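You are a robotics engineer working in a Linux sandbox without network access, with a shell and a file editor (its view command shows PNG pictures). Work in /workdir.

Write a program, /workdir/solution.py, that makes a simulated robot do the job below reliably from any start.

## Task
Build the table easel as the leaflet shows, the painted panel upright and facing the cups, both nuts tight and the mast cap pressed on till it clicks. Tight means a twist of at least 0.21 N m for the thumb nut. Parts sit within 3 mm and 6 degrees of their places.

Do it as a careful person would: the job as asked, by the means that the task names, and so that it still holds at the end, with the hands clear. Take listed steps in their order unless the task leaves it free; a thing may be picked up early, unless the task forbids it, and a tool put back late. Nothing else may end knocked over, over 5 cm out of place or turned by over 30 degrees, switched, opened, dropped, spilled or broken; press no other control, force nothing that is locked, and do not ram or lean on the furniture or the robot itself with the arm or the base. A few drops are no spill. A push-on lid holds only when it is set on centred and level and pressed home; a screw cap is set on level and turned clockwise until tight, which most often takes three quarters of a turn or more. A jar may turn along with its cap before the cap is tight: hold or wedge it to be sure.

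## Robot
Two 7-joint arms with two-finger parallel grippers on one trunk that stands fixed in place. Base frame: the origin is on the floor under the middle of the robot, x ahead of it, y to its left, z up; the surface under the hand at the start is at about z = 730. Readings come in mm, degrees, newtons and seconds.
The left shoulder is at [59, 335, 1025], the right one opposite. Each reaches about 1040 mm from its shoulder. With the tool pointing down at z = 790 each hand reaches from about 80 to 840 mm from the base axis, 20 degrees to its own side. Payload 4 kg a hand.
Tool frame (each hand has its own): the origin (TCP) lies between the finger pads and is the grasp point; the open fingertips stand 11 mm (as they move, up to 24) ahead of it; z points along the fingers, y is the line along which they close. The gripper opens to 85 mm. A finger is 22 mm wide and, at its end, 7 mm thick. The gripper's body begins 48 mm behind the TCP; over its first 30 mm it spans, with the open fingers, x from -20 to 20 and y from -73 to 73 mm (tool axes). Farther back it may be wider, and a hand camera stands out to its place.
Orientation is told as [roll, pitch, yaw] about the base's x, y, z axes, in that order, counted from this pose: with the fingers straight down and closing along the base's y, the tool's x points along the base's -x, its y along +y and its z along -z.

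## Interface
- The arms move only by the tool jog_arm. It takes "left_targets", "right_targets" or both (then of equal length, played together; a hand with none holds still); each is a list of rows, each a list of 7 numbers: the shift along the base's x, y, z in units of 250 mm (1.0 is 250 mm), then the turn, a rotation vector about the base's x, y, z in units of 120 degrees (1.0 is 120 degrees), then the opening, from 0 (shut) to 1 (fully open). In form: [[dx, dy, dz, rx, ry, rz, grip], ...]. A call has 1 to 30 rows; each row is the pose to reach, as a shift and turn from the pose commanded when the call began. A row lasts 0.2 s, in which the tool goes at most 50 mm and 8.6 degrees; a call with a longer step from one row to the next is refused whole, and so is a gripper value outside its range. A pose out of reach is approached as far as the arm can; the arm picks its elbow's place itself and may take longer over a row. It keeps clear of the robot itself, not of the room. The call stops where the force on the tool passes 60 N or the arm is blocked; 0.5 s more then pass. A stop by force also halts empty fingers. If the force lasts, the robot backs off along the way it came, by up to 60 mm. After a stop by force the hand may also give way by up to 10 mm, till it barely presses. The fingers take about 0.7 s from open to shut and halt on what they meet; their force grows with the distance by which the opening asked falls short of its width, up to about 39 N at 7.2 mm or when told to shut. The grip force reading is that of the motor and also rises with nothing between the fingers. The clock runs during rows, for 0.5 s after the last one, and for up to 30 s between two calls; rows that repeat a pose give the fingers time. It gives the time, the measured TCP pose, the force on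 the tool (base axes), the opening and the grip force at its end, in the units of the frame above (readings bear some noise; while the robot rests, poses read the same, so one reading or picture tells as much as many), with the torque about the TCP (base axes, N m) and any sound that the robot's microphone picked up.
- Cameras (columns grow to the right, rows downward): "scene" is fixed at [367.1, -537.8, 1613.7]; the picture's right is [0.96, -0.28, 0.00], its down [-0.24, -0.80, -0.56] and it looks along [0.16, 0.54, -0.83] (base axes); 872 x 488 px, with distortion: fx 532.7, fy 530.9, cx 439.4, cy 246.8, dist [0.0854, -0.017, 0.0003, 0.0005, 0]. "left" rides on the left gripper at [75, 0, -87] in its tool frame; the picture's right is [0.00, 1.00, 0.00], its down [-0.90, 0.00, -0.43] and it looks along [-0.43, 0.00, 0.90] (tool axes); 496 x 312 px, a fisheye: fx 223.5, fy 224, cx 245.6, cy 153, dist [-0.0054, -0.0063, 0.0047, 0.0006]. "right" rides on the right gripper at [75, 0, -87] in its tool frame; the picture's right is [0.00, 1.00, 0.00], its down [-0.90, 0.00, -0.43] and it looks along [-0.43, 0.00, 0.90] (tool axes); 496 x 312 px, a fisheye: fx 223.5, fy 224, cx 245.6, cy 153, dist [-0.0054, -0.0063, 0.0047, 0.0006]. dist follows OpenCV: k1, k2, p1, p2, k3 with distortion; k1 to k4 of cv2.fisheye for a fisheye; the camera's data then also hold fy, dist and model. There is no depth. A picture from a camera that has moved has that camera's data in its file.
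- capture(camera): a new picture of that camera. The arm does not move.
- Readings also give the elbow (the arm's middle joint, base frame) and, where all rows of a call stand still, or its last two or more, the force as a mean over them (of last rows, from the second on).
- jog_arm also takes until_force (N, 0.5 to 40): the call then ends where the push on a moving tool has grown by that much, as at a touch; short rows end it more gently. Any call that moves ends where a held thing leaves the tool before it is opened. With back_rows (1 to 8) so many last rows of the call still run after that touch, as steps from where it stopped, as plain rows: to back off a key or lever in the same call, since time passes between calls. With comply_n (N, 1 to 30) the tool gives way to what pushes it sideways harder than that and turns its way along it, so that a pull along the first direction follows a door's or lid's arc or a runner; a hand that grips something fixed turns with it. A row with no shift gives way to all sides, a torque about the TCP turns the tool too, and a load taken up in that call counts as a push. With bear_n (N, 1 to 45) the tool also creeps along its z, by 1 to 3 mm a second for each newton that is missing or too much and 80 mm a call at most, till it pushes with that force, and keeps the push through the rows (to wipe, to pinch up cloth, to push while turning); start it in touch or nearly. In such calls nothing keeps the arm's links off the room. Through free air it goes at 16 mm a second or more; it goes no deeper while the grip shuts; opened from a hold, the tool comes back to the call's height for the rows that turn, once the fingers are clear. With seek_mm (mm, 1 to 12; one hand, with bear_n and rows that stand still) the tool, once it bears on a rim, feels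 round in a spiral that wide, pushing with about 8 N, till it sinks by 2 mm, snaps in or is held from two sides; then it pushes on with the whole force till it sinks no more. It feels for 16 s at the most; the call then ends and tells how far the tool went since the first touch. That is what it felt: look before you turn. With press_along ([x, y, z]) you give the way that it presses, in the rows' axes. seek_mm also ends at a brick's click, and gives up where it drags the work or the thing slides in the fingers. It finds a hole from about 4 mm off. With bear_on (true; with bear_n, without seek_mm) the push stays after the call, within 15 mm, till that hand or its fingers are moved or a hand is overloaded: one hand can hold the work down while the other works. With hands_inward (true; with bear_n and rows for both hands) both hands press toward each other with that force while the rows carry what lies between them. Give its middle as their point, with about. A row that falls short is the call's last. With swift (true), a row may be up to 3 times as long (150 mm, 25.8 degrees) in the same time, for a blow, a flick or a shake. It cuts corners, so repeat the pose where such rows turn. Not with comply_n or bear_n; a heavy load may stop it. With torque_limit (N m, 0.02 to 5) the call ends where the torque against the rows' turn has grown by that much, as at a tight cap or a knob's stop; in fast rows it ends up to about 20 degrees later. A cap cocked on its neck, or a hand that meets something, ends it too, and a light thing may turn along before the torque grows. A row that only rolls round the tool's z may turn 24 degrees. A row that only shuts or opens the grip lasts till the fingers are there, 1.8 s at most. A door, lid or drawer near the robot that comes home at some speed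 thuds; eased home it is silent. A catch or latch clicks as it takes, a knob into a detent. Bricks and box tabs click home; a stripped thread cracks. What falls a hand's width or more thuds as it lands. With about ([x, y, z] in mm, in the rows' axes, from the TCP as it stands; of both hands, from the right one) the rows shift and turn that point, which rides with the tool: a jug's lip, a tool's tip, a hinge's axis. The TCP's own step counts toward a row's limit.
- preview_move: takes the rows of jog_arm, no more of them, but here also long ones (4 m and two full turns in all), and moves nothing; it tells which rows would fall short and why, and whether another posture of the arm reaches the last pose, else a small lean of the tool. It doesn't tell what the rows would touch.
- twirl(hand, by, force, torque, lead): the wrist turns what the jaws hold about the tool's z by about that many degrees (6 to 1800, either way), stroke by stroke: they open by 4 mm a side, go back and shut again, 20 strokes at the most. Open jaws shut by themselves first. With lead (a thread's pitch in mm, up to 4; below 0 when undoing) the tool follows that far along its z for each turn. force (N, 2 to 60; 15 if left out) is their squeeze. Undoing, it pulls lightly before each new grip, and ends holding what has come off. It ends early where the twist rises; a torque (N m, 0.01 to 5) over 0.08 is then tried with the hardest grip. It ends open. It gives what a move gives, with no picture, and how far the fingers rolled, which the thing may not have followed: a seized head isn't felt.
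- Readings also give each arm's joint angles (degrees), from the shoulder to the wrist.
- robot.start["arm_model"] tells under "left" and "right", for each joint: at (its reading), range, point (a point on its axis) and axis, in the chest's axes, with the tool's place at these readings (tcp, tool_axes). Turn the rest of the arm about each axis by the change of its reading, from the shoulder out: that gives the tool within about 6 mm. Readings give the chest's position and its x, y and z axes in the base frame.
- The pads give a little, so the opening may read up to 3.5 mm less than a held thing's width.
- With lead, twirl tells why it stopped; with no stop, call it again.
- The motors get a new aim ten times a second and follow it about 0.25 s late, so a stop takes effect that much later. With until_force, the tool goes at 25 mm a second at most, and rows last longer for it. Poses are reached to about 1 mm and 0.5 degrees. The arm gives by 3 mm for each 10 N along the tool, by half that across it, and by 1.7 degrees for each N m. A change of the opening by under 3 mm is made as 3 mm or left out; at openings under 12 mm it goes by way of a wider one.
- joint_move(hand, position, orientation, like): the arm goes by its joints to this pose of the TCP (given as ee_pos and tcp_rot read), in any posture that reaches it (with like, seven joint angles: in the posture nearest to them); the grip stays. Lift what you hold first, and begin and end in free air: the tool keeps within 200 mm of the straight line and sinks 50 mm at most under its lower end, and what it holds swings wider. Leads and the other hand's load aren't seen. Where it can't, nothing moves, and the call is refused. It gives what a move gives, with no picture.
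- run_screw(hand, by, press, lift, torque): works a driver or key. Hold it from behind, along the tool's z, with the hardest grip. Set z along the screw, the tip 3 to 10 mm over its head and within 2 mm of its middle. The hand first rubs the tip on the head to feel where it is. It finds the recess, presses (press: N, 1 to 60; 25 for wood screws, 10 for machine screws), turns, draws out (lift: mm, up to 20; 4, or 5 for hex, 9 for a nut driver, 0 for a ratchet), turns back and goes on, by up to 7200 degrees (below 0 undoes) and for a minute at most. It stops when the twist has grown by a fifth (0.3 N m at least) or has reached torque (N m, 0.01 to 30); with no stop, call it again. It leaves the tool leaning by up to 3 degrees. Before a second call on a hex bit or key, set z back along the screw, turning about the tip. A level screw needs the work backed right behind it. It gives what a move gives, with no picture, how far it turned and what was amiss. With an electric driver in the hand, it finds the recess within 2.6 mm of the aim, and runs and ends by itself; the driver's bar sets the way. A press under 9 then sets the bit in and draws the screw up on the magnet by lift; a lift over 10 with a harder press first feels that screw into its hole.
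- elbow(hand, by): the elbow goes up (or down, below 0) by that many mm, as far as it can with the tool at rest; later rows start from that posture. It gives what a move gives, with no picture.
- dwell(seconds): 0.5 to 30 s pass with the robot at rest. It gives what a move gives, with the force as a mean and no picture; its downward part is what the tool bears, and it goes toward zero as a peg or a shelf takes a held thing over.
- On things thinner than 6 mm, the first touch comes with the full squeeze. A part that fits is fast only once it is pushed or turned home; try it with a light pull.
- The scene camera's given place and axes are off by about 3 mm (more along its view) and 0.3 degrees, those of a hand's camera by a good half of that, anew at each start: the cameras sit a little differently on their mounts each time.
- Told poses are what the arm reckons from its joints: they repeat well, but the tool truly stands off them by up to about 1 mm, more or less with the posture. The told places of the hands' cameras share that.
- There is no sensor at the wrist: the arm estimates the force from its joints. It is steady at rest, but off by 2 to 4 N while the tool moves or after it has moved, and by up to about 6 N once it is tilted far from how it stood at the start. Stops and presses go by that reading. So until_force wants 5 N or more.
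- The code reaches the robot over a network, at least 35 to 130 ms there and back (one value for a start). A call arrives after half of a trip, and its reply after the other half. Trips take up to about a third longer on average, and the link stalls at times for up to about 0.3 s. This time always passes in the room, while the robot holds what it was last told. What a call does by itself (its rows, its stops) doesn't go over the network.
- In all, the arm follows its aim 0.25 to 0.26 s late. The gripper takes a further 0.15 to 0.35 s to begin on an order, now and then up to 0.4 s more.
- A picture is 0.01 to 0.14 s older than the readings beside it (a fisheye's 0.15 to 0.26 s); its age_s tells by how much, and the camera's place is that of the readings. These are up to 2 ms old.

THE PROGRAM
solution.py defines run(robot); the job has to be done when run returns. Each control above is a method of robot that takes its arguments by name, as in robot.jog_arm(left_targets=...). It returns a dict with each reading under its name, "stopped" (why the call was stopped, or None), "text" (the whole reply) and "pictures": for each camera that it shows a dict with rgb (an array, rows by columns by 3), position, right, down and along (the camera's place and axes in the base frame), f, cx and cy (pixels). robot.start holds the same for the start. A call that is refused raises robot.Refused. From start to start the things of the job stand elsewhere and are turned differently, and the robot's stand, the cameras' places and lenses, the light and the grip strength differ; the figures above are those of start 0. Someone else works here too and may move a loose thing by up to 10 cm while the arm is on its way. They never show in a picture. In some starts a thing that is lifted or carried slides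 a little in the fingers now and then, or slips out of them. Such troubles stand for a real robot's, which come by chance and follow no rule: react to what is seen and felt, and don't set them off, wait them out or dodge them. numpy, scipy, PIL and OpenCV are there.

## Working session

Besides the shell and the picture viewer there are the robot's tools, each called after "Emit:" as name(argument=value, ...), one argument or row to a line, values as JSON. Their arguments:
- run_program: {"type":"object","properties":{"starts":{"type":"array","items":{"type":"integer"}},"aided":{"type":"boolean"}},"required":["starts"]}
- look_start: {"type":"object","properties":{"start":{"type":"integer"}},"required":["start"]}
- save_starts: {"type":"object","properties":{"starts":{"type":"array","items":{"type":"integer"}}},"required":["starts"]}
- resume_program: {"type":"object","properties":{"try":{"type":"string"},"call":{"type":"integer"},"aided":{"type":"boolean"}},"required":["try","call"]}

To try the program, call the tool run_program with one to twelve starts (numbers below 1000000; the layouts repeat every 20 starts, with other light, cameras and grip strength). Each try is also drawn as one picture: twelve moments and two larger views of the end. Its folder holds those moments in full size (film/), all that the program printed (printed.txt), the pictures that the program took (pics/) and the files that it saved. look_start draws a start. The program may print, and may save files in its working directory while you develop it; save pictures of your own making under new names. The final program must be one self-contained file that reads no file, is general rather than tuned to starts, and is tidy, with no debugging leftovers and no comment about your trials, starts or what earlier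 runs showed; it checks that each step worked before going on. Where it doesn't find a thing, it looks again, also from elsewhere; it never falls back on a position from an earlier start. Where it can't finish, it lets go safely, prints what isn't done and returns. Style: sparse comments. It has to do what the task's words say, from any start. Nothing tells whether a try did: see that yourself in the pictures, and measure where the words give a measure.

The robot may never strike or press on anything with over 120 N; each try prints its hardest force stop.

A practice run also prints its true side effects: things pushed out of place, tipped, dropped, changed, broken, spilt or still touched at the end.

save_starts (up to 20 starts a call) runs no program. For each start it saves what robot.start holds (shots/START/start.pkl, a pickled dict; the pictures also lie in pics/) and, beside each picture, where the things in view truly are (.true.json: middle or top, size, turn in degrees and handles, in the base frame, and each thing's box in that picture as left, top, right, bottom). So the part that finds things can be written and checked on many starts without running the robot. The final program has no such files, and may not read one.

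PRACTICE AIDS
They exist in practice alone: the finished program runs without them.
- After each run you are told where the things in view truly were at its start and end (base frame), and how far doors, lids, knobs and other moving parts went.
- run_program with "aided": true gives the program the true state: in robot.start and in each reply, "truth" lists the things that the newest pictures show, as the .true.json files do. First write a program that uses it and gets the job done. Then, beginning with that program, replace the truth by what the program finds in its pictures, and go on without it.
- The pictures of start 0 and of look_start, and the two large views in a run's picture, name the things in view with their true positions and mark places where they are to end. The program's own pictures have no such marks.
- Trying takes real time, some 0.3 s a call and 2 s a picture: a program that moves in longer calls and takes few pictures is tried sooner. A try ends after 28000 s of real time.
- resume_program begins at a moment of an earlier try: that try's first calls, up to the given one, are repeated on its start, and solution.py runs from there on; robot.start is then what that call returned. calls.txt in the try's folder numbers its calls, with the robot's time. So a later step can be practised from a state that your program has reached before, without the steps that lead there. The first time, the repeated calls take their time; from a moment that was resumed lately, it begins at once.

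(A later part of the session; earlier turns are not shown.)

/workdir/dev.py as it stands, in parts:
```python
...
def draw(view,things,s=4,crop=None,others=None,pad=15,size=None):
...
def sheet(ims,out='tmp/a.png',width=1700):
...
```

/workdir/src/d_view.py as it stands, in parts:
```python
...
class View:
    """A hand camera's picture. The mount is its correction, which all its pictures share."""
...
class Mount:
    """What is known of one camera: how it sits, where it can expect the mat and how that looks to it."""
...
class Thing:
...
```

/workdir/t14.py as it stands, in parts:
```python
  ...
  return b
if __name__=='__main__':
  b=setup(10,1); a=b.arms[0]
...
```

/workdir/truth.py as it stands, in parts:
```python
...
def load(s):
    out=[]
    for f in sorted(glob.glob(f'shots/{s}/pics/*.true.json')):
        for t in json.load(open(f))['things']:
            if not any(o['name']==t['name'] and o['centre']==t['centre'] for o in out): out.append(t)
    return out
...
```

```bash
cd /workdir && cut -c1-230 runs/015_start1/log.txt | head -120
```

```text
start 1
mat 0.82 [540.  55. 736.]
base 0.84 [575.51  54.59 754.9 ]
leaflet 0.82 [818.51   0.59 858.24]
panel (0.77, 0.55, 648, -245, 817, 3, True)
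ledge (0.83, 0.96, 425, 54, 756, 0, True)
upright (0.84, 0.85, 551, 295, 751, 90, True) (0.84, 0.84, 552, 239, 751, 89, True)
rail (0.82, 0.92, 539, 359, 752, 0, True)
mast (0.8, 0.77, 461, 426, 748, 89, True)
clamp (0.73, 0.67, 612, 495, 745, 19, True)
peg (0.71, 0.59, 502, -177, 749, 90, True) (0.7, 0.58, 502, -125, 749, 90, True) (0.67, 0.56, 486, -229, 749, 90, True)
cap (0.81, 0.89, 445, 482, 754, 3, True)
nut (0.71, 0.94, 505, -270, 748, 0, True) (0.66, 0.73, 454, -383, 742, 52, True)
washer (0.73, 0.61, 415, -135, 751, 0, True) (0.74, 0.59, 415, -185, 751, 0, True)
cup (0.62, 0.94, 651, -141, 758, 0, True) (0.62, 0.92, 559, -340, 758, 0, True) (-0.18, 0.58, 397, 147, 758, 29, False)
block (0.62, 0.95, 571, 426, 747, 0, True) (0.28, 0.54, 513, -49, 772, 0, False) (0.26, 0.49, 513, 159, 772, 0, False)
12 survey #[0, 1, 2, 3, 4, 5, 6, 7, 8, 9, 10, 11]
== ('upright', -1) t=12.5 cpu=15 mem=173
plan ('upright', -1) left w20 [ 0.  0. 80.] c6.5 (z[-0.4  0.  -0.9] x[-0.9  0.   0.4] s627) (z[ 0.9  0.  -0.4] x[-0.4  0.  -0.9] s448) (34, 34)
   travel right 8 18.2s [-53.  23. -45.  75.  16.  89. 130.] [-54.  23. -46.  74.  16.  89. 130.] every row is in reach
   travel left 4 1.7s [ -6.  65. -39.  55.  28.  91. 155.] [ -6.  65. -39.  55.  28.  91. 155.] every row is in reach
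32 not there #[12] upright m0.04 e[ -0.1 -56.3  -0.4] t90/90
   travel left 3 1.7s [-14.  43. -43.  82.  30.  67. 147.] [-14.  43. -43.  82.  30.  67. 146.] every row is in reach
   travel left 41 10.6s [  -8.   58.   22.   60.  -46.   96. -116.] [  -9.   58.   21.   60.  -46.   96. -117.] every row is in reach
upright (0.88, 0.63, 482, 228, 751, 90, True)
45 recover #[13, 14] upright m0.88 e[ 0.2 -0.3 -0.3] t90/90
plan ('upright', -1) right w20 [  0.   0. 105.] c8.7 (z[-0. -0. -1.] x[-1. -0.  0.] s721) (z[1. 0. 0.] x[ 0.  0. -1.] s405) (34, 34)
   travel left 34 11.0s [-43.  20. -27.  75.   9.  88. 136.] [-43.  20. -28.  75.   9.  88. 136.] every row is in reach
   travel right 18 5.0s [ 45.  76. -44.  21.  42.  89. 121.] [ 46.  76. -42.  19.  41.  90. 122.] every row is in reach
61 take #[15] upright m0.89 e[-0.4  0.1 -0.5] t91/90 [-0.6  0.3 -0.2 -0.4  0.8  0.1]
   grip 19.9 20 [ 0.07  0.18 -0.17  0.06 -0.2  -0.05]
   travel right 15 4.4s [ 56.  61.   5. 119. 126.  86.  -2.] [ 51.  61.  -2. 118. 128.  91.   1.] every row is in reach
71 sight #[16] upright m0.80 e[ 1.1 -0.8  1. ] t1/1 base m0.00 hold [-1.  -0.6  2.7 -0.4 -1.7 -0. ] site [0. 0. 0. 0. 0. 0.]
73 sight #[17] upright m0.80 e[0.1 0.2 0.6] t0/1 base m0.00 hold [-0.3  0.3 -0.7 -0.   0.1  0.1] site [ 0.1 -0.   0.   0.  -0.  -0. ]
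   try 0 False left 1.3 off [1.1 0.5 0. ] [3.7 3.  3.3] [ 0.11 -0.09 -0.42]
80 done #[18] upright m0.82 e[ 1.4 -0.7 -0. ] t1/0 [ 0.9 -0.3  0.4  0.1 -0.5  0.1]
== ('upright', 1) t=79.6 cpu=19 mem=173
plan ('upright', 1) left w20 [ 0.  0. 80.] c6.5 (z[-0.4  0.  -0.9] x[-0.9 -0.   0.4] s621) (z[ 0.9 -0.  -0.4] x[-0.4  0.  -0.9] s317) (34, 34)
   travel right 16 6.8s [-16.  17.  13.  76.  -4.  87. 148.] [-41.  19. -24.  75.   7.  87. 138.] every row is in reach
   travel left 9 2.7s [-10.  63. -35.  57.  26.  90. 160.] [-10.  63. -35.  57.  26.  90. 161.] every row is in reach
89 take #[19] upright m0.87 e[-0.1  0.5  0.3] t90/90 [ 0.2  0.7  0.6 -1.2 -0.3  0.4]
   grip 19.9 20 [ 0.13  0.49 -0.2   0.23  0.06  0.2 ]
   travel left 14 5.6s [ 25.  45. -14. 130. 141.  69.  12.] [ 84.  81.  83. 133.  22. -47.  85.] every row is in reach
100 sight #[20] upright m0.84 e[-1.2 -0.3  0.8] t1/0 base m0.72 hold [ 0.2  0.1  0.8 -0.1 -0.9  0.2] site [-3.3  0.5 -0.2 -0.   0.   0.6]
102 sight #[21] upright m0.85 e[-0.5 -0.5  0.9] t0/1 base m0.71 hold [-0.5 -0.1 -0.1 -0.   0.2  0. ] site [ 0.7  0.1 -0.1 -0.   0.  -0.2]
   try 0 False left 0.9 off [ 0.4  0.4 -0. ] [ 1.5 -2.9  2.2] [ 0.16 -0.12  0.24]
109 done #[22] upright m0.86 e[ 1.8 -0.   0. ] t0/0 [ 2.5  0.   0.5  0.   0.3 -1.1]
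== ('peg', -1) t=108.9 cpu=19 mem=173
   unwound left [112.  32.  98. 130.  12.  -8. 134.] [-43.  20. -28.  75.   9.  87. 136.] 7.7s (0.5916079783099424, 0.37402560856195155)
plan ('peg', -1) right w15.6 [  0.   0. -12.] c14.8 (z[ 0.4  0.  -0.9] x[-0.9 -0.  -0.4] s365) (z[ 0.4  0.  -0.9] x[-0.9  0.  -0.4] s506) (29.6, 29.6)
   travel right 11 3.4s [ 31.  30.  -7. 125.  69.  18.  79.] [ 31.  30.  -7. 125.  69.  18.  79.] every row is in reach
124 take #[23] peg m0.56 e[ 1.1 -0.6 -0.3] t90/90 [ 1.4 -0.2 -0.1  0.   0.3 -0.4]
   grip 16.0 15.6 [ 0.21  0.09  0.2   0.1  -0.08  0.07]
   travel right 3 1.5s [ 29.  41. -17. 103.  56.  32.  92.] [ 28.  41. -18. 103.  56.  32.  92.] every row is in reach
131 sight #[24] peg m0.49 e[1.  0.1 0.5] t87/91 upright m0.54 e[ 1.5 -0.6 -0.2] t0/0 hold [-0.8 -0.4 -0.1  0.1 -2.7  0.1] site [ 0.5 -1.   0.4 -0.1  0.9  0.6]
133 sight #[25] peg m0.50 e[ 3.1 -0.8 -0.9] t95/87 upright m0.59 e[ 2.5 -0.1 -0.2] t1/0 hold [-0.9 -0.3  1.5  0.1  4.2  0.3] site [ 0.8  0.2  0.2 -0.2  0.2  0.3]
136 probe #[26] peg m0.54 e[ 3.2 -0.8 -1.9] t94/91 upright m0.63 e[ 2.7  0.3 -0.1] t2/1 False depth 5.7 [1.2  0.42 0.06] [ 0.6  0.  -1.1]
   try 0 False left -1.5 off [-0.   0.6 -1.3] [0.7 0.6 0.9] [-0.04  0.12  0.04]
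141 done #[27] peg m0.36 e[ 0.1  0.4 -0.5] t91/93 [-2.5  0.7 -0.4 -0.  -0.  -0.2]
== ('peg', 1) t=141.4 cpu=20 mem=173
plan ('peg', 1) right w15.6 [  0.   0. -12.] c15.7 (z[ 0.3  0.  -1. ] x[-1.  -0.  -0.3] s376) (z[ 0.3  0.2 -0.9] x[-1.   0.1 -0.2] s603) (29.6, 29.6)
   travel right 4 2.1s [  7.  31. -25. 121.  51.  25. 108.] [  6.  31. -25. 121.  51.  25. 108.] every row is in reach
144 take #[28] peg m0.47 e[-1.2 -0.1 -0.2] t90/90 [-0.6  0.2 -0.  -0.   0.1 -0.1]
   grip 16.0 15.6 [ 0.22  0.06 -0.14 -0.1   0.11 -0.17]
   travel right 8 2.6s [ 28.  52. -32.  81.  43.  37. 102.] [ 28.  52. -31.  80.  43.  37. 102.] every row is in reach
152 sight #[29] peg m0.57 e[ 1.6  0.1 -1.5] t93/90 upright m0.66 e[ 2.3 -0.5 -0.4] t1/0 hold [-2.9 -0.1  1.3 -0.   3.3 -0.2] site [ 2.1 -1.6  0.  -0.3  0.2  0.2]
153 sight #[30] peg m0.53 e[ 3.3  0.  -1.2] t91/93 upright m0.53 e[ 1.9 -0.3 -0.4] t0/0 hold [-0.7  0.4  0.5 -0.2  0.2 -1.4] site [-0.2  0.3 -0.1 -0.  -0.2 -0.2]
156 probe #[31] peg m0.57 e[ 3.7  0.7 -2. ] t92/92 upright m0.00 e[ 3.3  1.1 -1.4] t0/2 False depth 4.4 [ 3.41 -1.61  0.07] [-0.6  0.3 -0.9]
   try 0 False left -1.5 off [-0.   0.7 -1.1] [0.1 2.1 1. ] [-0.25  0.06 -0.05]
162 done #[32] peg m0.41 e[ 0.4 -0.7 -0.6] t90/93 [-1.8 -0.1 -0.1 -0.   0.  -0. ]
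== ('ledge', 0) t=161.7 cpu=21 mem=173
plan ('ledge', 0) left w50 [-7.  0. 10.] c6.2 (z[-0.   0.1 -1. ] x[0.  1.  0.1] s494) (z[ 0.   0.1 -1. ] x[0.  1.  0.1] s643) (64, 64)
   travel right 16 5.5s [-47.  20. -34.  75.  11.  88. 134.] [-46.  20. -33.  75.  11.  88. 135.] every row is in reach
   travel left 26 6.8s [  46.   40.    8.   95.    1.   51. -130.] [  47.   40.    9.   95.   -0.   50. -130.] every row is in reach
174 take #[33] ledge m0.72 e[ 0.1 -0.2 -0.2] t1/0 [ 0.   0.2  0.3 -0.4  0.1 -0.1]
   grip 49.9 50 [-0.17 -0.17  0.51  0.14  0.06  0.12]
   travel left 6 2.2s [  45.   32.   15.   74.    6.   69. -126.] [  44.   33.   13.   73.    6.   70. -126.] every row is in reach
182 sight #[34] ledge m0.75 e[ 0.4 -0.8 -1.7] t12/13 upright m0.00 e[-0.8 -1.4 -0.5] t0/0 upright m0.58 e[-0.3 -1.1 -0.5] t0/0 hold [-0.4  0.   1.8 -0.   1.3  0. ] site [-2.3 -1.   0.   0.   0.  -0.4]
184 sight #[35] ledge m0.76 e[ 0.9 -0.7 -2.1] t12/13 upright m0.00 e[-1.1 -0.6 -0.5] t0/0 upright m0.48 e[-0.  -0.5 -0.5] t0/0 hold [ 0.6 -0.1  0.4 -0.1  0.4  0.1] site [-0.1  0.6 -0.   0.   0.  -0.2]
   landed -1.5 [-1.  -2.1  1.6] [ 0.28 -0.3   0.09]
   swept -2.0 [ 0.3 -2.5  0.4] [0.67 0.13 0.31]
   back -2.5 [-0.2 -2.4  1.9] [ 0.65 -0.01  0.18]
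196 swept #[36] ledge m0.74 e[-0.1 -0.6 -2.4] t6/4 False [16.22 -1.09] [ 0.2 -0.9  1.9] [0.38 0.07 0.16]
197 sight #[37] ledge m0.75 e[ 0.1 -0.5 -3.3] t6/4 upright m0.00 e[ 0.1  0.1 -0.5] t0/0 upright m0.61 e[ 0.2  0.  -0.5] t0/0 hold [ 0.4  0.4  0.2 -0.3  0.   0. ] site [ 0.7  0.7 -0.   0.   0.   0.4]
   landed -2.0 [-0.5 -0.4  2.4] [ 0.38 -0.08  0.12]
   swept -1.6 [ 0.1 -2.   3.9] [0.5  0.07 0.15]
   back -1.9 [-0.1 -1.   6.4] [0.46 0.06 0.17]
205 swept #[38] ledge m0.76 e[ 0.5  0.  -2.6] t2/1 False [ 3.89 -0.26] [-0.5 -1.2  7.3] [0.44 0.05 0.13]
206 sight #[39] ledge m0.77 e[ 0.3 -0.3 -3.4] t3/1 upright m0.00 e[-0.1  0.  -0.5] t0/0 upright m0.66 e[-0.3  0.1 -0.6] t0/0 hold [-0.1 -0.1  0.  -0.2  0.4  0. ] site [-0.3  0.  -0.   0.   0.   0.1]
   landed -2.2 [ 0.6 -3.7  3.7] [ 0.77 -0.03  0.18]
   swept -3.7 [ 1.1 -0.6  0.3] [0.28 0.16 0.12]
   back -4.1 [ 0.9 -1.3  1.6] [0.36 0.05 0.13]
214 swept #[40] ledge m0.72 e[ 0.2 -0.3 -3. ] t6/4 False [15.32 -1.03] [-0.4 -0.4  2.1] [ 0.12 -0.1   0.12]
215 sight #[41] ledge m0.73 e[-0.2 -1.3 -1.6] t5/4 upright m0.00 e[-0.4 -0.4 -0.6] t0/0 upright m0.72 e[-0.1 -0.4 -0.6] t0/0 hold [-1.  -0.1 -0.4 -0.1 -0.9 -0.1] site [-0.1 -0.4 -0.   0.   0.  -0.1]
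   landed -1.4 [-1.  -0.1  3.4] [ 0.03 -0.16  0.1 ]
   swept -0.9 [-0.5 -2.4  5.3] [ 0.29 -0.1  -0.07]
   back -1.3 [ 2.4 -1.2  4.4] [ 0.19  0.24 -0.15]
223 swept #[42] ledge m0.74 e[-0.1 -0.7 -2. ] t3/1 False [1.8  0.41] [ 0.8 -0.6  8.4] [ 0.22 -0.06 -0.07]
224 sight #[43] ledge m0.73 e[ 0.6 -0.6 -1.9] t3/1 upright m0.00 e[ 0.1 -1.3 -0.6] t0/0 upright m0.72 e[ 0.  -1.1 -0.6] t0/0 hold [ 0.1  0.4  0.1 -0.2  0.3  0. ] site [ 0.5  0.  -0.   0.   0.  -0. ]
   landed -1.1 [-0.4 -2.   2.6] [ 0.47 -0.06 -0.05]
   swept -0.2 [-1.9 -2.5  4.2] [ 0.57 -0.17 -0.04]
   back -0.7 [-1.4 -2.6  7.7] [ 0.5  -0.17 -0.04]
232 swept #[44] ledge m0.73 e[ 0.9 -0.6 -1.5] t2/0 False [0.91 0.27] [-1.5 -0.9 10.5] [ 0.25 -0.17  0.  ]
234 sight #[45] ledge m0.72 e[ 0.7 -1.  -2.1] t3/0 upright m0.00 e[-0.2 -0.3 -0.6] t0/0 upright m0.73 e[ 0.1 -0.2 -0.7] t0/0 hold [ 0.5  0.   0.1 -0.2 -0.   0. ] site [-0.2 -0.1 -0.   0.   0.  -0.1]
   landed -1.0 [ 0.2 -2.9  1.9] [ 0.51 -0.05  0.03]
   swept -0.6 [-0.1 -2.   1.8] [ 0.2   0.03 -0.1 ]
   back -0.9 [-0.2 -1.8  4.7] [ 0.16  0.02 -0.04]
242 swept #[46] ledge m0.74 e[ 0.1 -0.6 -1.8] t2/0 True [1.25 0.53] [ 2.3 -3.6  1.5] [ 0.39  0.29 -0.05]
243 sight #[47] ledge m0.73 e[ 0.4 -0.2 -2. ] t2/1 upright m0.00 e[ 0.1 -0.3 -0.6] t0/0 upright m0.65 e[ 0.3 -1.2 -0.7] t0/0 hold [ 0.2  0.1 -0.1  0.2  0.2 -0. ] site [ 0.3  0.  -0.   0.   0.   0. ]
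   miss [1.93 0.12 1.87 0.23 0.88 0.15]
   landed -0.7 [ 0.5 -3.7  2. ] [ 0.55 -0.04  0.08]
   swept -0.4 [ 0.5 -1.9  1.8] [0.33 0.03 0.15]
   back -0.3 [ 3.8 -1.4  4.3] [0.3  0.4  0.05]
252 swept #[48] ledge m0.70 e[ 0.4 -0.7 -1.5] t2/0 True [0.29 0.91] [ 1.3 -1.8  1.6] [0.13 0.11 0.04]
253 sight #[49] ledge m0.72 e[ 0.7 -0.1 -2.2] t2/1 upright m0.00 e[-0.4 -0.9 -0.6] t0/0 upright m0.72 e[ 0.  -0.7 -0.7] t0/0 hold [ 0.1 -0.  -0.   0.1  0.5  0. ] site [-0.4 -0.5 -0.   0.   0.  -0.1]
   miss [ 1.88 -1.13  1.83 -0.26  0.67  0.16]
   landed -0.2 [ 1.6 -0.8 -0.6] [ 0.19  0.16 -0.06]
   swept -0.5 [-2.  -1.6  3. ] [ 0.27 -0.3  -0.05]
   back -0.5 [ 0.4 -1.3  2.8] [ 0.21 -0.12 -0.02]
261 swept #[50] ledge m0.78 e[ 0.6 -0.7 -1.9] t2/0 False [1.16 0.66] [ 1.1 -1.9  7. ] [ 0.29 -0.02 -0.02]
```

```bash
cd /workdir && grep -v "every row is in reach" runs/015_start7/log.txt | cut -c1-220 | sed -n '17,150p'; grep "travel" runs/015_start7/log.txt | awk '{ if (substr($4,1,length($4)-1)+0 > 0.3*$3+2) print }' | cut -c1-150
```

```text
12 survey #[0, 1, 2, 3, 4, 5, 6, 7, 8, 9, 10, 11]
== ('upright', -1) t=12.0 cpu=18 mem=173
plan ('upright', -1) left w20 [ 0.  0. 80.] c6.5 (z[-0.4  0.  -0.9] x[-0.9 -0.   0.4] s670) (z[ 0.9  0.  -0.4] x[-0.4 -0.  -0.9] s440) (34, 34)
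34 take #[12] upright m0.87 e[-0.  -0.1 -0.5] t89/90 [-0.1  0.2 -0.7 -0.3 -0.8  0. ]
   grip 19.8 20 [-0.21 -0.34  0.55  0.08 -0.01 -0.03]
44 sight #[13] upright m0.83 e[ 0.9 -0.3  0.9] t0/1 base m0.85 hold [-0.   0.2 -0.   0.1 -0.   0.1] site [-1.5  1.1 -0.  -0.   0.  -0.2]
46 sight #[14] upright m0.86 e[ 1.6 -0.5 -0.2] t1/1 base m0.61 hold [ 0.2 -0.5 -0.2 -0.1  0.4 -0.2] site [ 0.4 -0.9  0.1  0.  -0.  -0. ]
   try 0 False left 0.3 off [ 0.9  0.1 -0. ] [ 2.5 -0.6  4.7] [0.08 0.14 0.34]
53 done #[15] upright m0.88 e[ 1.6  0.  -0.3] t0/0 [ 2.   0.1 -0.2  0.1  0.3 -0. ]
== ('upright', 1) t=52.7 cpu=19 mem=173
plan ('upright', 1) left w20 [ 0.  0. 80.] c6.5 (z[-0.4  0.  -0.9] x[-0.9 -0.   0.4] s668) (z[ 0.9  0.  -0.4] x[-0.4 -0.  -0.9] s333) (34, 34)
57 take #[16] upright m0.88 e[-0.1  0.9  0.4] t89/90 [ 0.   1.3 -0.2 -0.6 -0.6 -0. ]
   grip 19.8 20 [ 0.12  0.19  0.69 -0.14 -0.07 -0.05]
67 sight #[17] upright m0.82 e[0.2 0.1 0.8] t1/1 base m0.79 hold [-0.8 -0.2  1.   0.2 -0.6 -0.3] site [ 0.4 -0.   0.1  0.  -0.  -0.5]
69 sight #[18] upright m0.81 e[0.8 0.6 0.4] t1/1 base m0.67 hold [ 0.2  0.1 -0.4  0.1  0.8 -0. ] site [-0.2 -0.1  0.1  0.  -0.   0.1]
   try 0 False left 0.4 off [ 0.3 -0.1  0. ] [0.8 1.3 7.3] [0.02 0.53 0.28]
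   miss [-0.33  1.07  0.62 -0.13 -0.11 -0.16]
75 done #[19] upright m0.87 e[ 1.9 -0.1 -0.2] t0/0 [ 1.2 -0.  -0.1  0.1  0.1 -0.6]
== ('peg', -1) t=75.4 cpu=19 mem=173
plan ('peg', -1) right w15.6 [  0.   0. -12.] c14.8 (z[ 0.4  0.  -0.9] x[-0.9 -0.  -0.4] s436) (z[ 0.4 -0.  -0.9] x[-0.9  0.  -0.4] s581) (29.6, 29.6)
   unwound left [-66.  39. -85.  74.  39.  99. 110.] [-44.  20. -29.  75.   9.  88. 136.] 3.3s (0.5477225575051868, 0.3605550008201936)
   miss [ 1.12  0.46  0.15 -0.09  0.18  0.16]
87 take #[20] peg m0.61 e[1.9 0.2 0.1] t90/90 [ 1.7  0.4 -0.1 -0.   0.3 -0.3]
   grip 16.0 15.6 [ 0.25 -0.13  0.93  0.   -0.11 -0.11]
95 sight #[21] peg m0.61 e[ 1.7  0.4 -0.7] t91/90 upright m0.65 e[1.6 0.7 0. ] t0/0 hold [-0.4 -0.1  0.9 -0.1  0.8 -0.7] site [0.3 0.5 0.3 0.2 0.1 0.8]
96 sight #[22] peg m0.67 e[ 2.8  0.8 -1.3] t91/91 upright m0.62 e[ 1.1  1.  -0.1] t0/0 hold [-0.8  0.2  0.9 -0.1  0.7 -0.4] site [-0.2 -0.2 -0.4 -0.3 -0.4  0.2]
100 probe #[23] peg m0.63 e[ 3.7  0.6 -1.4] t93/91 upright m0.49 e[0.6 1.  0.1] t1/2 False depth 4.8 [2.51 0.03 0.26] [ 0.5  0.7 -1.4]
   try 0 False left -1.5 off [ 0.  -0.5 -0.8] [-3.6  3.8  0.8] [-0.61 -0.49 -0.26]
105 done #[24] peg m0.34 e[ 1.1  1.3 -0.1] t90/93 [-1.5  0.4  0.  -0.  -0.  -0.2]
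== ('peg', 1) t=105.0 cpu=19 mem=173
plan ('peg', 1) left w15.6 [  0.   0. -12.] c14.8 (z[ 0.4  0.  -0.9] x[-0.9 -0.  -0.4] s581) (z[ 0.4 -0.  -0.9] x[-0.9  0.  -0.4] s481) (29.6, 29.6)
   miss [ 0.22  0.8   1.12 -0.09 -0.01  0.26]
114 take #[25] peg m0.59 e[ 1.2 -0.1  0.1] t91/90 [ 1.1  0.1 -0.  -0.   0.4 -0.3]
   grip 15.7 15.6 [-0.09 -0.3   0.11  0.09  0.05  0.12]
123 sight #[26] peg m0.61 e[ 2.3 -0.1 -1.5] t92/90 upright m0.58 e[ 1.6  0.3 -0.3] t1/0 hold [-1.  -0.2  1.5  0.1  1.7  0.5] site [ 0.7 -2.  -0.1 -0.7  0.3  0.9]
124 sight #[27] peg m0.66 e[ 3.4  0.  -1.7] t91/91 upright m0.57 e[ 0.1  0.5 -0.4] t1/0 hold [-0.7  0.2  0.9 -0.   0.1 -0.1] site [-0.8 -0.  -0.6 -0.2 -0.8 -0. ]
128 probe #[28] peg m0.65 e[ 4.4  0.3 -2.1] t91/92 upright m0.00 e[-0.2  0.3 -0.4] t1/2 False depth 4.8 [ 2.68 -0.19  0.01] [-0.4  1.1 -0.3]
   try 0 False left -1.8 off [ 0.   0.3 -0.8] [-0.6  0.2  2. ] [-0.09 -0.02  0.1 ]
133 done #[29] peg m0.36 e[ 1.7 -1.1 -0.8] t90/93 [-1.4 -0.7 -0.4  0.  -0.  -0.1]
== ('rail', 0) t=132.9 cpu=20 mem=173
plan ('rail', 0) left w26 [ 0.  0. 11.] c5.3 (z[ 0.3 -0.  -1. ] x[-1.  -0.  -0.3] s455) (z[ 0.  -0.3 -1. ] x[-0.   1.  -0.3] s654) (40, 40)
136 take #[30] rail m0.91 e[ 0.2 -0.1  0.2] t0/0 [ 0.3  0.5 -0.  -0.2  0.2 -0.2]
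   grip 25.9 26 [ 0.06 -0.35  0.07  0.02 -0.19 -0.22]
152 sight #[31] rail m0.76 e[-0.2 -0.7 -0.3] t0/0 upright m0.00 e[-0.3 -0.3 -0.6] t0/0 upright m0.00 e[-0.7 -0.3 -0.7] t0/0 hold [-0.1 -0.1  0.4 -0.2 -0.5 -0.2] site [-0.7 -0.9  0.1  0.   0.  -0.3]
153 sight #[32] rail m0.81 e[-0.3 -0.4 -0.5] t0/1 upright m0.00 e[-0.5 -0.4 -0.6] t0/0 upright m0.31 e[-0.2 -0.4 -0.7] t0/0 hold [-0.2  0.1  0.4 -0.   0.4  0.1] site [ 0.2 -0.  -0.   0.   0.  -0.3]
   try 0 False left 0.2 off [ 0.1 -0.3  0. ] [-0.4  1.2  2.7] [-0.03 -0.04  0.2 ]
161 done #[33] rail m0.83 e[-0.4 -0.4 -0.3] t0/0 [-0.  -0.   0.3 -0.3 -0.   0.2]
== ('washer', -1) t=160.9 cpu=20 mem=173
plan ('washer', -1) left w22 [0. 0. 2.] c31.6 (z[ 0.1 -0.  -1. ] x[-1.   0.3 -0.1] s551) (z[ 0.1 -0.1 -1. ] x[-0.9  0.5 -0.1] s683) (36, 36)
170 take #[34] washer m0.63 e[ 0.3  0.2 -0.5] t0/0 [-0.1  0.5 -0.1  0.1  0.2  0. ]
   grip 21.1 22 [-0.19 -0.35  0.29  0.04  0.16 -0.08]
180 sight #[35] washer m0.00 e[-1.   0.6 -0.3] t1/0 upright m0.57 e[ 0.8  0.  -0.7] t0/0 hold [ 0.9 -0.1  0.6 -0.  -1.   0. ] site [ 1.9  0.4 -0.2  0.   0.   0. ]
181 sight #[36] washer m0.00 e[ 0.2  0.1 -1.6] t4/1 upright m0.58 e[-0.   0.4 -0.8] t0/0 hold [-0.7  0.1  0.5 -0.  -4.3  0. ] site [-1.8  1.  -0.1  0.   0.   0. ]
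   try 0 False left -1.5 off [-0.3  0.1 -0. ] [-0.2  1.3  1.7] [-0.18 -0.03  0.04]
188 done #[37] washer m0.33 e[-0.1 -0.4 -0.8] t0/0 [ 0.2 -0.4 -0.   0.  -0.   0. ]
== ('washer', 1) t=187.7 cpu=22 mem=173
plan ('washer', 1) left w22 [0. 0. 2.] c31.6 (z[ 0.1 -0.  -1. ] x[-1.   0.3 -0.1] s590) (z[ 0.1 -0.  -1. ] x[-1.   0.3 -0.1] s624) (36, 36)
191 take #[38] washer m0.66 e[ 0.5  0.3 -0.2] t0/0 [ 0.1  0.5 -0.1  0.2  0.3  0. ]
   grip 21.1 22 [ 0.05  0.04 -0.23 -0.2   0.01 -0.09]
201 sight #[39] washer m0.02 e[-0.4  0.4 -0.8] t1/1 upright m0.55 e[-0.1 -0.3 -0.8] t0/0 hold [ 0.5 -0.2  0.5  0.  -0.6 -0. ] site [0.1 0.1 0.1 0.  0.  0. ]
203 sight #[40] washer m0.00 e[ 0.   0.2 -1.3] t4/0 upright m0.55 e[ 0.   0.1 -0.8] t0/0 hold [-0.2 -0.   0.5  0.  -4.1 -0. ] site [0.3 0.6 0.1 0.  0.  0. ]
   try 0 False left -0.9 off [ 0.5 -0.   0. ] [0.1 0.  2.4] [ 0.16 -0.01  0.09]
210 done #[41] washer m0.14 e[ 0.5 -0.2 -0.8] t0/0 [ 0.5  0.3 -0.1  0.  -0.  -0. ]
== ('nut', -1) t=209.5 cpu=22 mem=173
216 inspect #[42] nut m0.65 e[-0.9  0.7 -0.3] t0/0
plan ('nut', -1) right w27.2 [ 0.  0. 11.] c16.2 (z[ 0.3  0.1 -1. ] x[-0.9 -0.2 -0.3] s498) (z[ 0.2  0.1 -1. ] x[-0.8 -0.5 -0.3] s660) (41.2, 41.2)
220 take #[43] nut m0.74 e[ 2.3  0.8 -0.2] t0/0 [ 3.1  0.1  0.   0.3 -0.3  0. ]
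   grip 28.2 27.2 [-0.37  0.15  0.04  0.11 -0.09 -0.09]
229 sight #[44] nut m0.70 e[ 2.5  1.2 -1.8] t2/1 upright m0.64 e[ 0.6  1.  -0.5] t0/0 hold [-0.3 -0.5  1.3  0.2  1.3 -0.1] site [1.3 0.7 0.1 0.  0.  0. ]
231 sight #[45] nut m0.74 e[ 3.6  2.5 -2. ] t1/1 upright m0.76 e[ 0.9  1.1 -0.5] t1/0 hold [-1.   0.2  1.3  0.  -0.5 -0. ] site [0.3 0.2 0.  0.  0.  0. ]
   try 0 False left 3.1 off [ 0.4  0.7 -0. ] [-1.6  1.5  6.8] [-0.34 -0.11  0.03]
   try 1 False left 2.9 off [ 0.4 -0.2  0. ] [-1.3  2.2  6.2] [-0.5  -0.09 -0.06]
240 sight #[46] nut m0.75 e[ 3.6  2.7 -2.6] t1/1 upright m0.79 e[ 1.8  1.1 -0.5] t1/0 hold [-0.  -0.2  0.4  0.1 -0.7 -0. ] site [ 1.3  0.2 -0.1  0.   0.   0. ]
   try 2 False left -1.0 off [ 0.6  0.2 -0. ] [-2.1  1.5  1.3] [-0.28 -0.2  -0.02]
   turn 75 of 75 False [-0.28 -0.2  -0.02] [-0.24  0.05  0.06] [-1.5 -0.9  0.3] [657.   22.6 976. ] 28.2
249 done #[47] nut m0.70 e[-0.5 -0.6 -0.6] t0/0 [-2.9 -2.6 -0.1 -0.   0.  -0.1]
   wrench left 0 300 160
   turn 300 of 300 False [0.09 0.06 0.09] [0.09 0.   0.04] [0.3 0.6 0.2] [659.9  14.4 974. ] 27.5
   turn 279 of 279 False [-0.06  0.02  0.06] [-0.19 -0.11 -0.07] [0.2 1.9 1.5] [659.6  14.5 973.1] 27.2
   turn 279 of 279 False [-0.08  0.23 -0.05] [ 0.25  0.09 -0.01] [ 0.4 -0.1  4.6] [659.6  14.9 972.8] 28.2
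   turn 279 of 279 False [ 0.11  0.11 -0.11] [0.19 0.09 0.11] [ 1.2 -0.4  1.3] [659.8  14.4 971.2] 28.2
   turn 279 of 279 False [ 0.16  0.06 -0.04] [0.03 0.1  0.01] [0.2 1.2 2.6] [660.1  14.4 970.7] 27.2
   turn 300 of 300 False [-0.18  0.17  0.04] [-0.14 -0.08 -0.03] [-0.6  2.5  3.5] [659.7  14.6 969.3] 27.2
   turn 300 of 300 False [ 0.13  0.24 -0.06] [ 0.19  0.06 -0.07] [ 0.3 -0.2  0.2] [660.   14.3 968.5] 27.2
   STOP stopped in row 6 (left hand): the torque grew by the amount asked; the commanded pose is now the measured one []
   turn 86 of 279 True [-0.13  0.12  0.07] [ 0.    0.04 -0.07] [0.5 0.2 1.3] [659.7  14.3 967.5] 27.2
   STOP stopped in row 4 (left hand): the torque grew by the amount asked; the commanded pose is now the measured one []
   turn 5 of 50 True [0.   0.01 0.03] [-0.08  0.03  0.08] [0.6 1.3 2.3] [659.7  15.5 968.2] 27.2
   turn 50 of 50 False [-0.08  0.05  0.06] [-0.14 -0.01  0.17] [ 0.2  1.  -0.1] [660.1  15.3 967.8] 27.5
   STOP stopped in row 4 (left hand): the torque grew by the amount asked; the commanded pose is now the measured one []
   turn 5 of 50 True [ 0.04 -0.15  0.04] [-0.03  0.28  0.08] [1.8 1.4 1.1] [659.5  14.4 967.4] 27.2
404 tight #[48] nut m0.56 e[-0.5 -0.6 -0.8] t0/0 2160.000000000007
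== ('nut', 1) t=404.1 cpu=24 mem=173
416 inspect #[49, 50] nut m0.33 e[ 0.9 -0.9 -5.4] t90/90
plan ('nut', 1) right w27.2 [0.  0.  8.5] c19.1 (z[ 0.   0.6 -0.8] x[0.1 0.8 0.6] s513) (z[ 0.8  0.2 -0.6] x[-0.6 -0.2 -0.8] s591) (41.2, 41.2)
420 take #[51] nut m0.62 e[-0.6  1.2 -5.4] t91/90 [-1.4  2.1 -0.   1.3 -0.1  2.4]
   grip 27.2 27.2 [ 0.13 -0.15  0.4  -0.02 -0.13 -0.27]
434 sight #[52] nut m0.53 e[ 4.9  2.2 -0.8] t5/2 upright m0.71 e[-0.2  1.  -0.9] t0/0 hold [ 0.4 -0.  -0.2 -0.   4.8  0. ] site [ 0.8  2.  -0.2  0.   0.   0. ]
436 sight #[53] nut m0.44 e[ 5.9  2.3 -0. ] t1/6 upright m0.52 e[-0.1 -0.  -0.6] t1/0 hold [-0.5 -0.3  0.7  0.1 -1.5  0.1] site [-0.3 -0.4  0.2  0.   0.   0. ]
   try 0 False left 4.7 off [ 0.6  0.6 -0. ] [-4.2  1.6  8.6] [-0.37  0.08 -0.38]
   try 1 False left 4.8 off [ 1.1  0.2 -0. ] [-3.4  1.4  8. ] [-0.41  0.07 -0.3 ]
444 sight #[54] nut m0.51 e[ 5.9  2.3 -1.2] t1/5 upright m0.89 e[ 1.7  1.3 -0.2] t0/0 hold [ 0.1  0.  -0.1 -0.   1.1  0.2] site [2.3 0.9 0.5 0.  0.  0. ]
   try 2 True left 4.2 off [ 1.   0.1 -0. ] [-2.9  2.5  3.4] [-0.44  0.2  -0.35]
   try 3 True left 4.5 off [ 0.4  1.1 -0. ] [-2.5  1.5  4.4] [-0.42  0.31 -0.23]
   miss [ 1.1   0.98 -0.24  0.29 -0.56 -0.25]
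   try 4 False left 1.4 off [ 1.7  1.1 -0. ] [-3.   2.6  6.6] [-0.59  0.33 -0.4 ]
   turn 22 of 22 False [-0.59  0.33 -0.4 ] [-0.24  0.31 -0.26] [-0.9 -1.4  5.1] [643.7 199.2 968.8] 27.2
   miss [ 1.07  1.02  0.16  0.05 -0.63 -0.25]
462 done #[55] nut m0.48 e[ 1.1 -0.4 -0.1] t0/0 [-1.1 -2.2  0.1  0.  -0.1  0.4]
   unwound right [ -6.  18.  26.  77.  -7.  87. 152.] [-44.  20. -29.  75.   9.  87. 136.] 3.3s (0.7348469228349503, 0.24502017006331692)
   wrench left 0 300 160
   turn 300 of 300 False [-0.26 -0.03  0.18] [-0.14  0.14 -0.03] [0.7 0.9 1.4] [660.8 194.4 974.2] 27.2
   turn 279 of 279 False [ 0.09 -0.05 -0.02] [-0.15 -0.17 -0.05] [-1.3  1.8  2.8] [661.2 194.4 973.8] 27.2
   turn 279 of 279 False [-0.12  0.02  0.02] [-0.11 -0.23  0.02] [-1.   0.9  2.5] [661.2 194.8 972.5] 27.5
   turn 279 of 279 False [ 0.17  0.13 -0.01] [ 0.   -0.06  0.02] [-0.6  0.9  1. ] [661.8 194.4 971.7] 28.2
   turn 279 of 279 False [-0.05  0.06  0.  ] [-0.14  0.13 -0.03] [0.4 1.7 0.6] [661.2 194.6 970.7] 27.2
   turn 279 of 279 False [-0.17 -0.03 -0.05] [-0.02  0.16 -0.03] [0.8 0.5 1.8] [661.4 194.6 970.1] 27.2
   turn 279 of 279 False [-0.22  0.11  0.  ] [ 0.03 -0.23 -0.01] [-1.5 -0.4  1. ] [661.  194.3 968.6] 27.5
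   STOP stopped in row 11 (left hand): the torque grew by the amount asked; the commanded pose is now the measured one []
   turn 214 of 300 True [-0.15 -0.05 -0.04] [-0.05  0.03 -0.11] [0.1 0.9 2.5] [661.  194.6 968.5] 26.9
   STOP stopped in row 3 (left hand): the torque grew by the amount asked; the commanded pose is now the measured one []
   turn 5 of 50 True [-0.26 -0.05 -0.1 ] [-0.06 -0.02 -0.06] [0.2 1.1 1.5] [661.3 194.  968.3] 27.2
   turn 50 of 50 False [-0.02 -0.02 -0.01] [-0.11 -0.04  0.07] [-0.5  1.2 -0.1] [660.9 194.1 968.1] 28.2
   STOP stopped in row 18 (left hand): the torque grew by the amount asked; the commanded pose is now the measured one []
   turn 43 of 50 True [-0.07  0.12 -0.08] [-0.02  0.   -0.05] [-0.4  0.5  0.4] [660.8 194.8 967.6] 27.2
617 tight #[56] nut m0.53 e[ 1.1 -0.4 -0.7] t0/0 2283.2142857143126
== ('mast', 0) t=617.1 cpu=25 mem=173
plan ('mast', 0) left w22 [ 0.  0. 32.] c8.7 (z[-0.4  0.  -0.9] x[ 0.9  0.  -0.4] s607) (z[ 0.9 -0.  -0.4] x[ 0.4 -0.   0.9] s376) (36, 36)
   miss [-0.19  0.88 -0.92 -0.11  0.17 -0.11]
622 take #[57] mast m0.77 e[ 0.5  0.4 -0.3] t90/90 [ 0.2  1.  -0.1  0.  -0.4  0.2]
   grip 22.1 22 [-0.08  0.04 -0.26 -0.13 -0.04  0.2 ]
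631 sight #[58] mast m0.66 e[ 0.8  0.3 -0.8] t1/1 rail m0.45 e[-0.9  1.2  0. ] t0/0 hold [-1.2 -0.3  0.2  0.2 -0.1 -0.1] site [-0.5  1.6 -0.1 -0.   0.1  0.4]
632 sight #[59] mast m0.66 e[-0.9 -0.2 -0.9] t2/1 rail m0.37 e[ 0.2  0.7 -0.1] t0/0 hold [-0.5  0.8 -1.6 -0.3 -2.2 -0.6] site [ 1.1 -0.6 -0.1  0.2 -0.   0.2]
   try 0 True left 20.3 off [-0. -0.  0.] [ 2.4 -0.5  2.6] [0.03 0.2  0.36]
   travel right 8 20.7s [-39.  19. -22.  75.   7.  87. 138.] [-39.  19. -22.  75.   7.  87. 138.] every row is in reach
```

View /workdir/runs/015_start7/film.png

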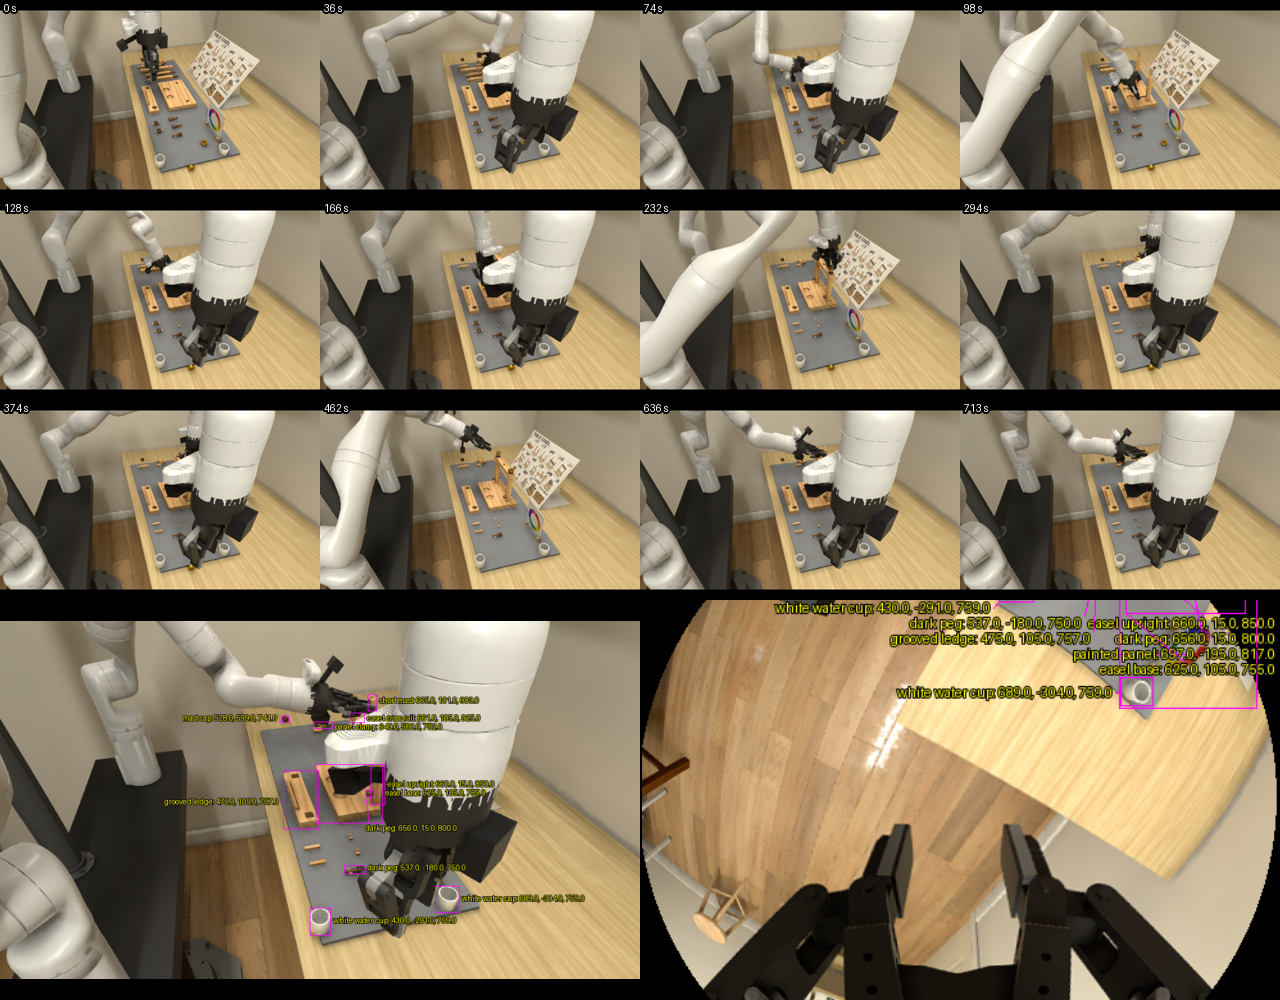

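```bash
cd /workdir && grep -v "every row is in reach" runs/015_start7/log.txt | cut -c1-200 | sed -n '151,175p'; cat > nv.py <<'E'
# helpers to replay the notes of a run
from dev import *
class N: pass
def notes(run):
    out=[]; M={}
    with open('/workdir/runs/%s/notes.pkl'%run,'rb') as f:
        while True:
            try: d=pickle.load(f)
            except EOFError: break
            focal,centre,bend,told,err,grey=d['cam']; m=Mount(); m.grey=grey
            pic=dict(rgb=cv2.imdecode(d['png'],1),f=focal[0],fy=focal[1],cx=centre[0],cy=centre[1],dist=bend,position=told[:3,3],right=told[:3,0],down=told[:3,1],along=told[:3,2])
            v=View(pic,d['tool'],d['width'],m); m.error=err; m.grey=v.grey=grey; v.truth=d['truth']; v.number=d['n']; v.tag=d['tag']
            v.things=[Thing(k,T) for k,T,_ in d['things']]; v.focus=[t for t,x in zip(v.things,d['things']) if x[2]]
            out.append(v)
    return out
def pick(V,n): return [v for v in V if v.number==n][-1]
def show(run,nums,size=560,pad=25,extra=()):
    V=notes(run); ims=[]
    for n in nums:
        v=pick(V,n); im=draw(v,v.focus+[t for t in v.things if t.kind in extra],crop=v.focus[:1],others=v.things,pad=pad,size=size).copy()
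        cv2.putText(im,'%d %s'%(n,v.tag),(3,15),0,.5,(255,255,255),1); ims.append(im)
    sheet(ims)
if __name__=='__main__':
    show(sys.argv[1],list(map(int,sys.argv[2].split(','))),*map(int,sys.argv[3:]))
E
python nv.py 015_start7 20,21,22,23,24,27 540 30
```

```text
   try 1 True left 20.1 off [ 0.6 -1.   0. ] [ 1.3 -1.3  4.1] [0.09 0.37 0.47]
640 sight #[60] mast m0.63 e[-0.9  0.1 -0.7] t1/2 rail m0.55 e[-0.  -0.1 -0. ] t0/0 hold [-0.6 -0.  -0.8 -0.  -0.9 -0.2] site [ 0.7 -0.8  0.   0.  -0.2  0.1]
   try 2 True left 19.9 off [-0.2  0.4 -0. ] [0.7 1.2 4. ] [-0.05  0.2   0.11]
   try 3 True left 20.0 off [ 0.6 -0.6  0. ] [3.8 1.  2.9] [0.11 0.32 0.23]
   try 4 True left 19.9 off [-0.  -0.5  0. ] [ 1.1 -1.3  3.2] [0.07 0.14 0.58]
652 sight #[61] mast m0.57 e[-2.1 -0.1 -1.4] t1/3 rail m0.50 e[-0.5  0.2 -0.1] t0/0 hold [-0.8 -0.3 -1.5  0.2 -1.5  0.3] site [-0.4  0.3 -0.  -0.   0.   0.2]
   try 5 True left 19.7 off [1.5 1.  0. ] [1.2 0.2 3.4] [0.01 0.15 0.33]
   try 6 True left 19.5 off [-0.4 -1.6  0. ] [1.8 0.6 3.9] [-0.07  0.32  0.25]
   try 7 True left 19.6 off [1.8 0.  0. ] [2.  0.  3.3] [-0.04  0.25  0.32]
664 sight #[62] mast m0.61 e[-1.8 -0.6 -1. ] t1/5 rail m0.40 e[-0.7  0.1 -0. ] t0/0 hold [ 0.4  0.4 -0.1 -0.1  0.2 -0.4] site [-0.1 -0.1  0.   0.   0.3  0.2]
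   try 8 True left 20.0 off [ 1.7  0.3 -0. ] [2.4 0.9 4.6] [-0.1   0.44  0.21]
   try 9 True left 19.9 off [ 0.  1. -0.] [ 2.1 -0.2  3.2] [-0.06  0.17  0.33]
   try 10 True left 20.1 off [ 1.8 -0.8 -0. ] [2.9 0.  4.5] [-0.01  0.38  0.26]
676 sight #[63] mast m0.59 e[-2.8 -0.4 -2.1] t2/4 rail m0.49 e[ 0.3 -0.   0.1] t0/0 hold [-1.1 -0.  -1.1  0.1 -2.2  0.1] site [ 0.1 -0.2  0.1  0.   0.2 -0. ]
   try 11 True left 19.0 off [-1.2 -0.8  0. ] [1.8 0.1 2.5] [0.04 0.2  0.32]
   try 12 True left 19.0 off [ 0.8  1.9 -0. ] [1.3 0.5 4.2] [0.11 0.34 0.29]
   try 13 True left 19.1 off [ 2.1 -0.9 -0. ] [ 2.1 -0.4  3. ] [0.1 0.2 0.3]
688 sight #[64] mast m0.53 e[-2.4 -0.1 -2. ] t0/6 rail m0.44 e[0.4 0.4 0.1] t0/0 hold [ 0.  -0.9  0.3  0.2  0.1  0.5] site [ 0.1  0.4  0.  -0.   0.1  0.1]
   try 14 True left 18.7 off [-1.9  0.5  0. ] [2.7 0.7 3.1] [0.08 0.33 0.27]
   try 15 True left 19.0 off [ 1.6  1.9 -0. ] [ 2.4 -0.1  3.8] [0.11 0.2  0.27]
   try 16 True left 19.1 off [ 0.6 -2.4  0. ] [2.5 1.2 2.5] [0.   0.06 0.07]
701 sight #[65] mast m0.54 e[-3.   1.3 -1.5] t2/6 rail m0.53 e[ 0.7 -0.3  0.1] t0/0 hold [ 0.4 -1.3 -1.1  0.5 -0.4  1.7] site [ 0.2 -0.7 -0.   0.  -0.2  0. ]
   try 17 True left 19.7 off [-2.   0.7  0. ] [3.1 0.9 3.9] [0.14 0.35 0.18]
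   try 18 True left 19.6 off [ 1.9  0.7 -0. ] [ 1.2 -0.7  4.3] [0.09 0.26 0.31]
   try 19 True left 19.6 off [ 1.  -2.6  0. ] [ 0.8 -0.2  3.4] [0.01 0.18 0.37]
```

View /workdir/tmp/a.png

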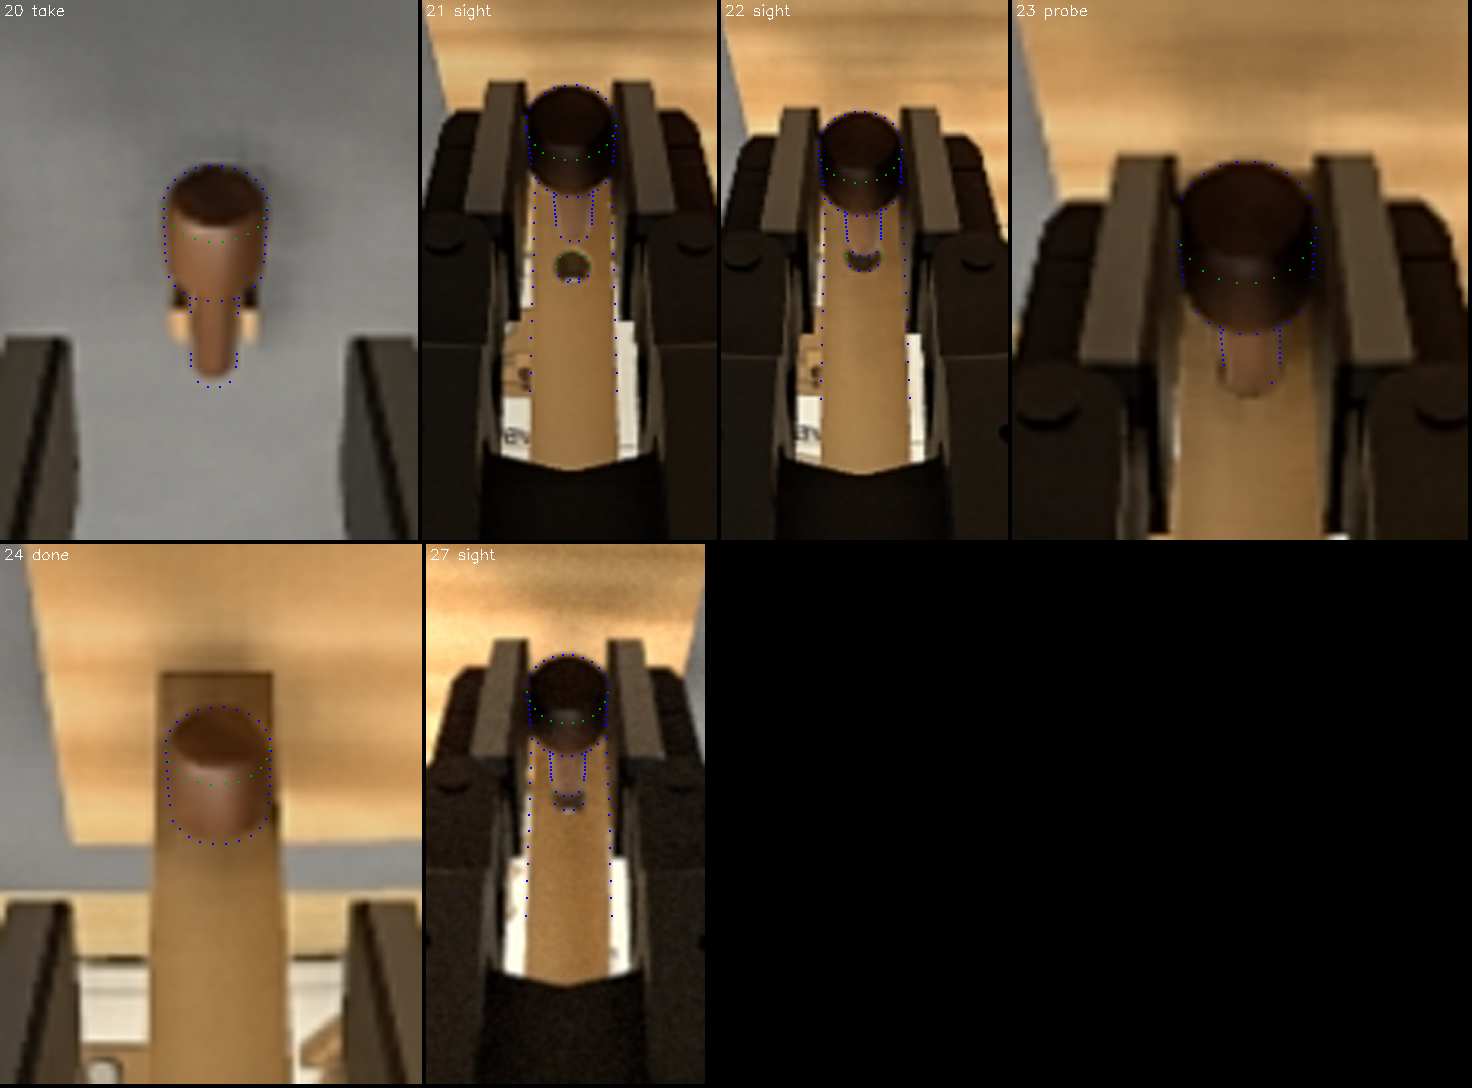

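```bash
cd /workdir && python nv.py 015_start7 57,58,59,60,64,44,45,53 420 30
```

```text
(no output)
```

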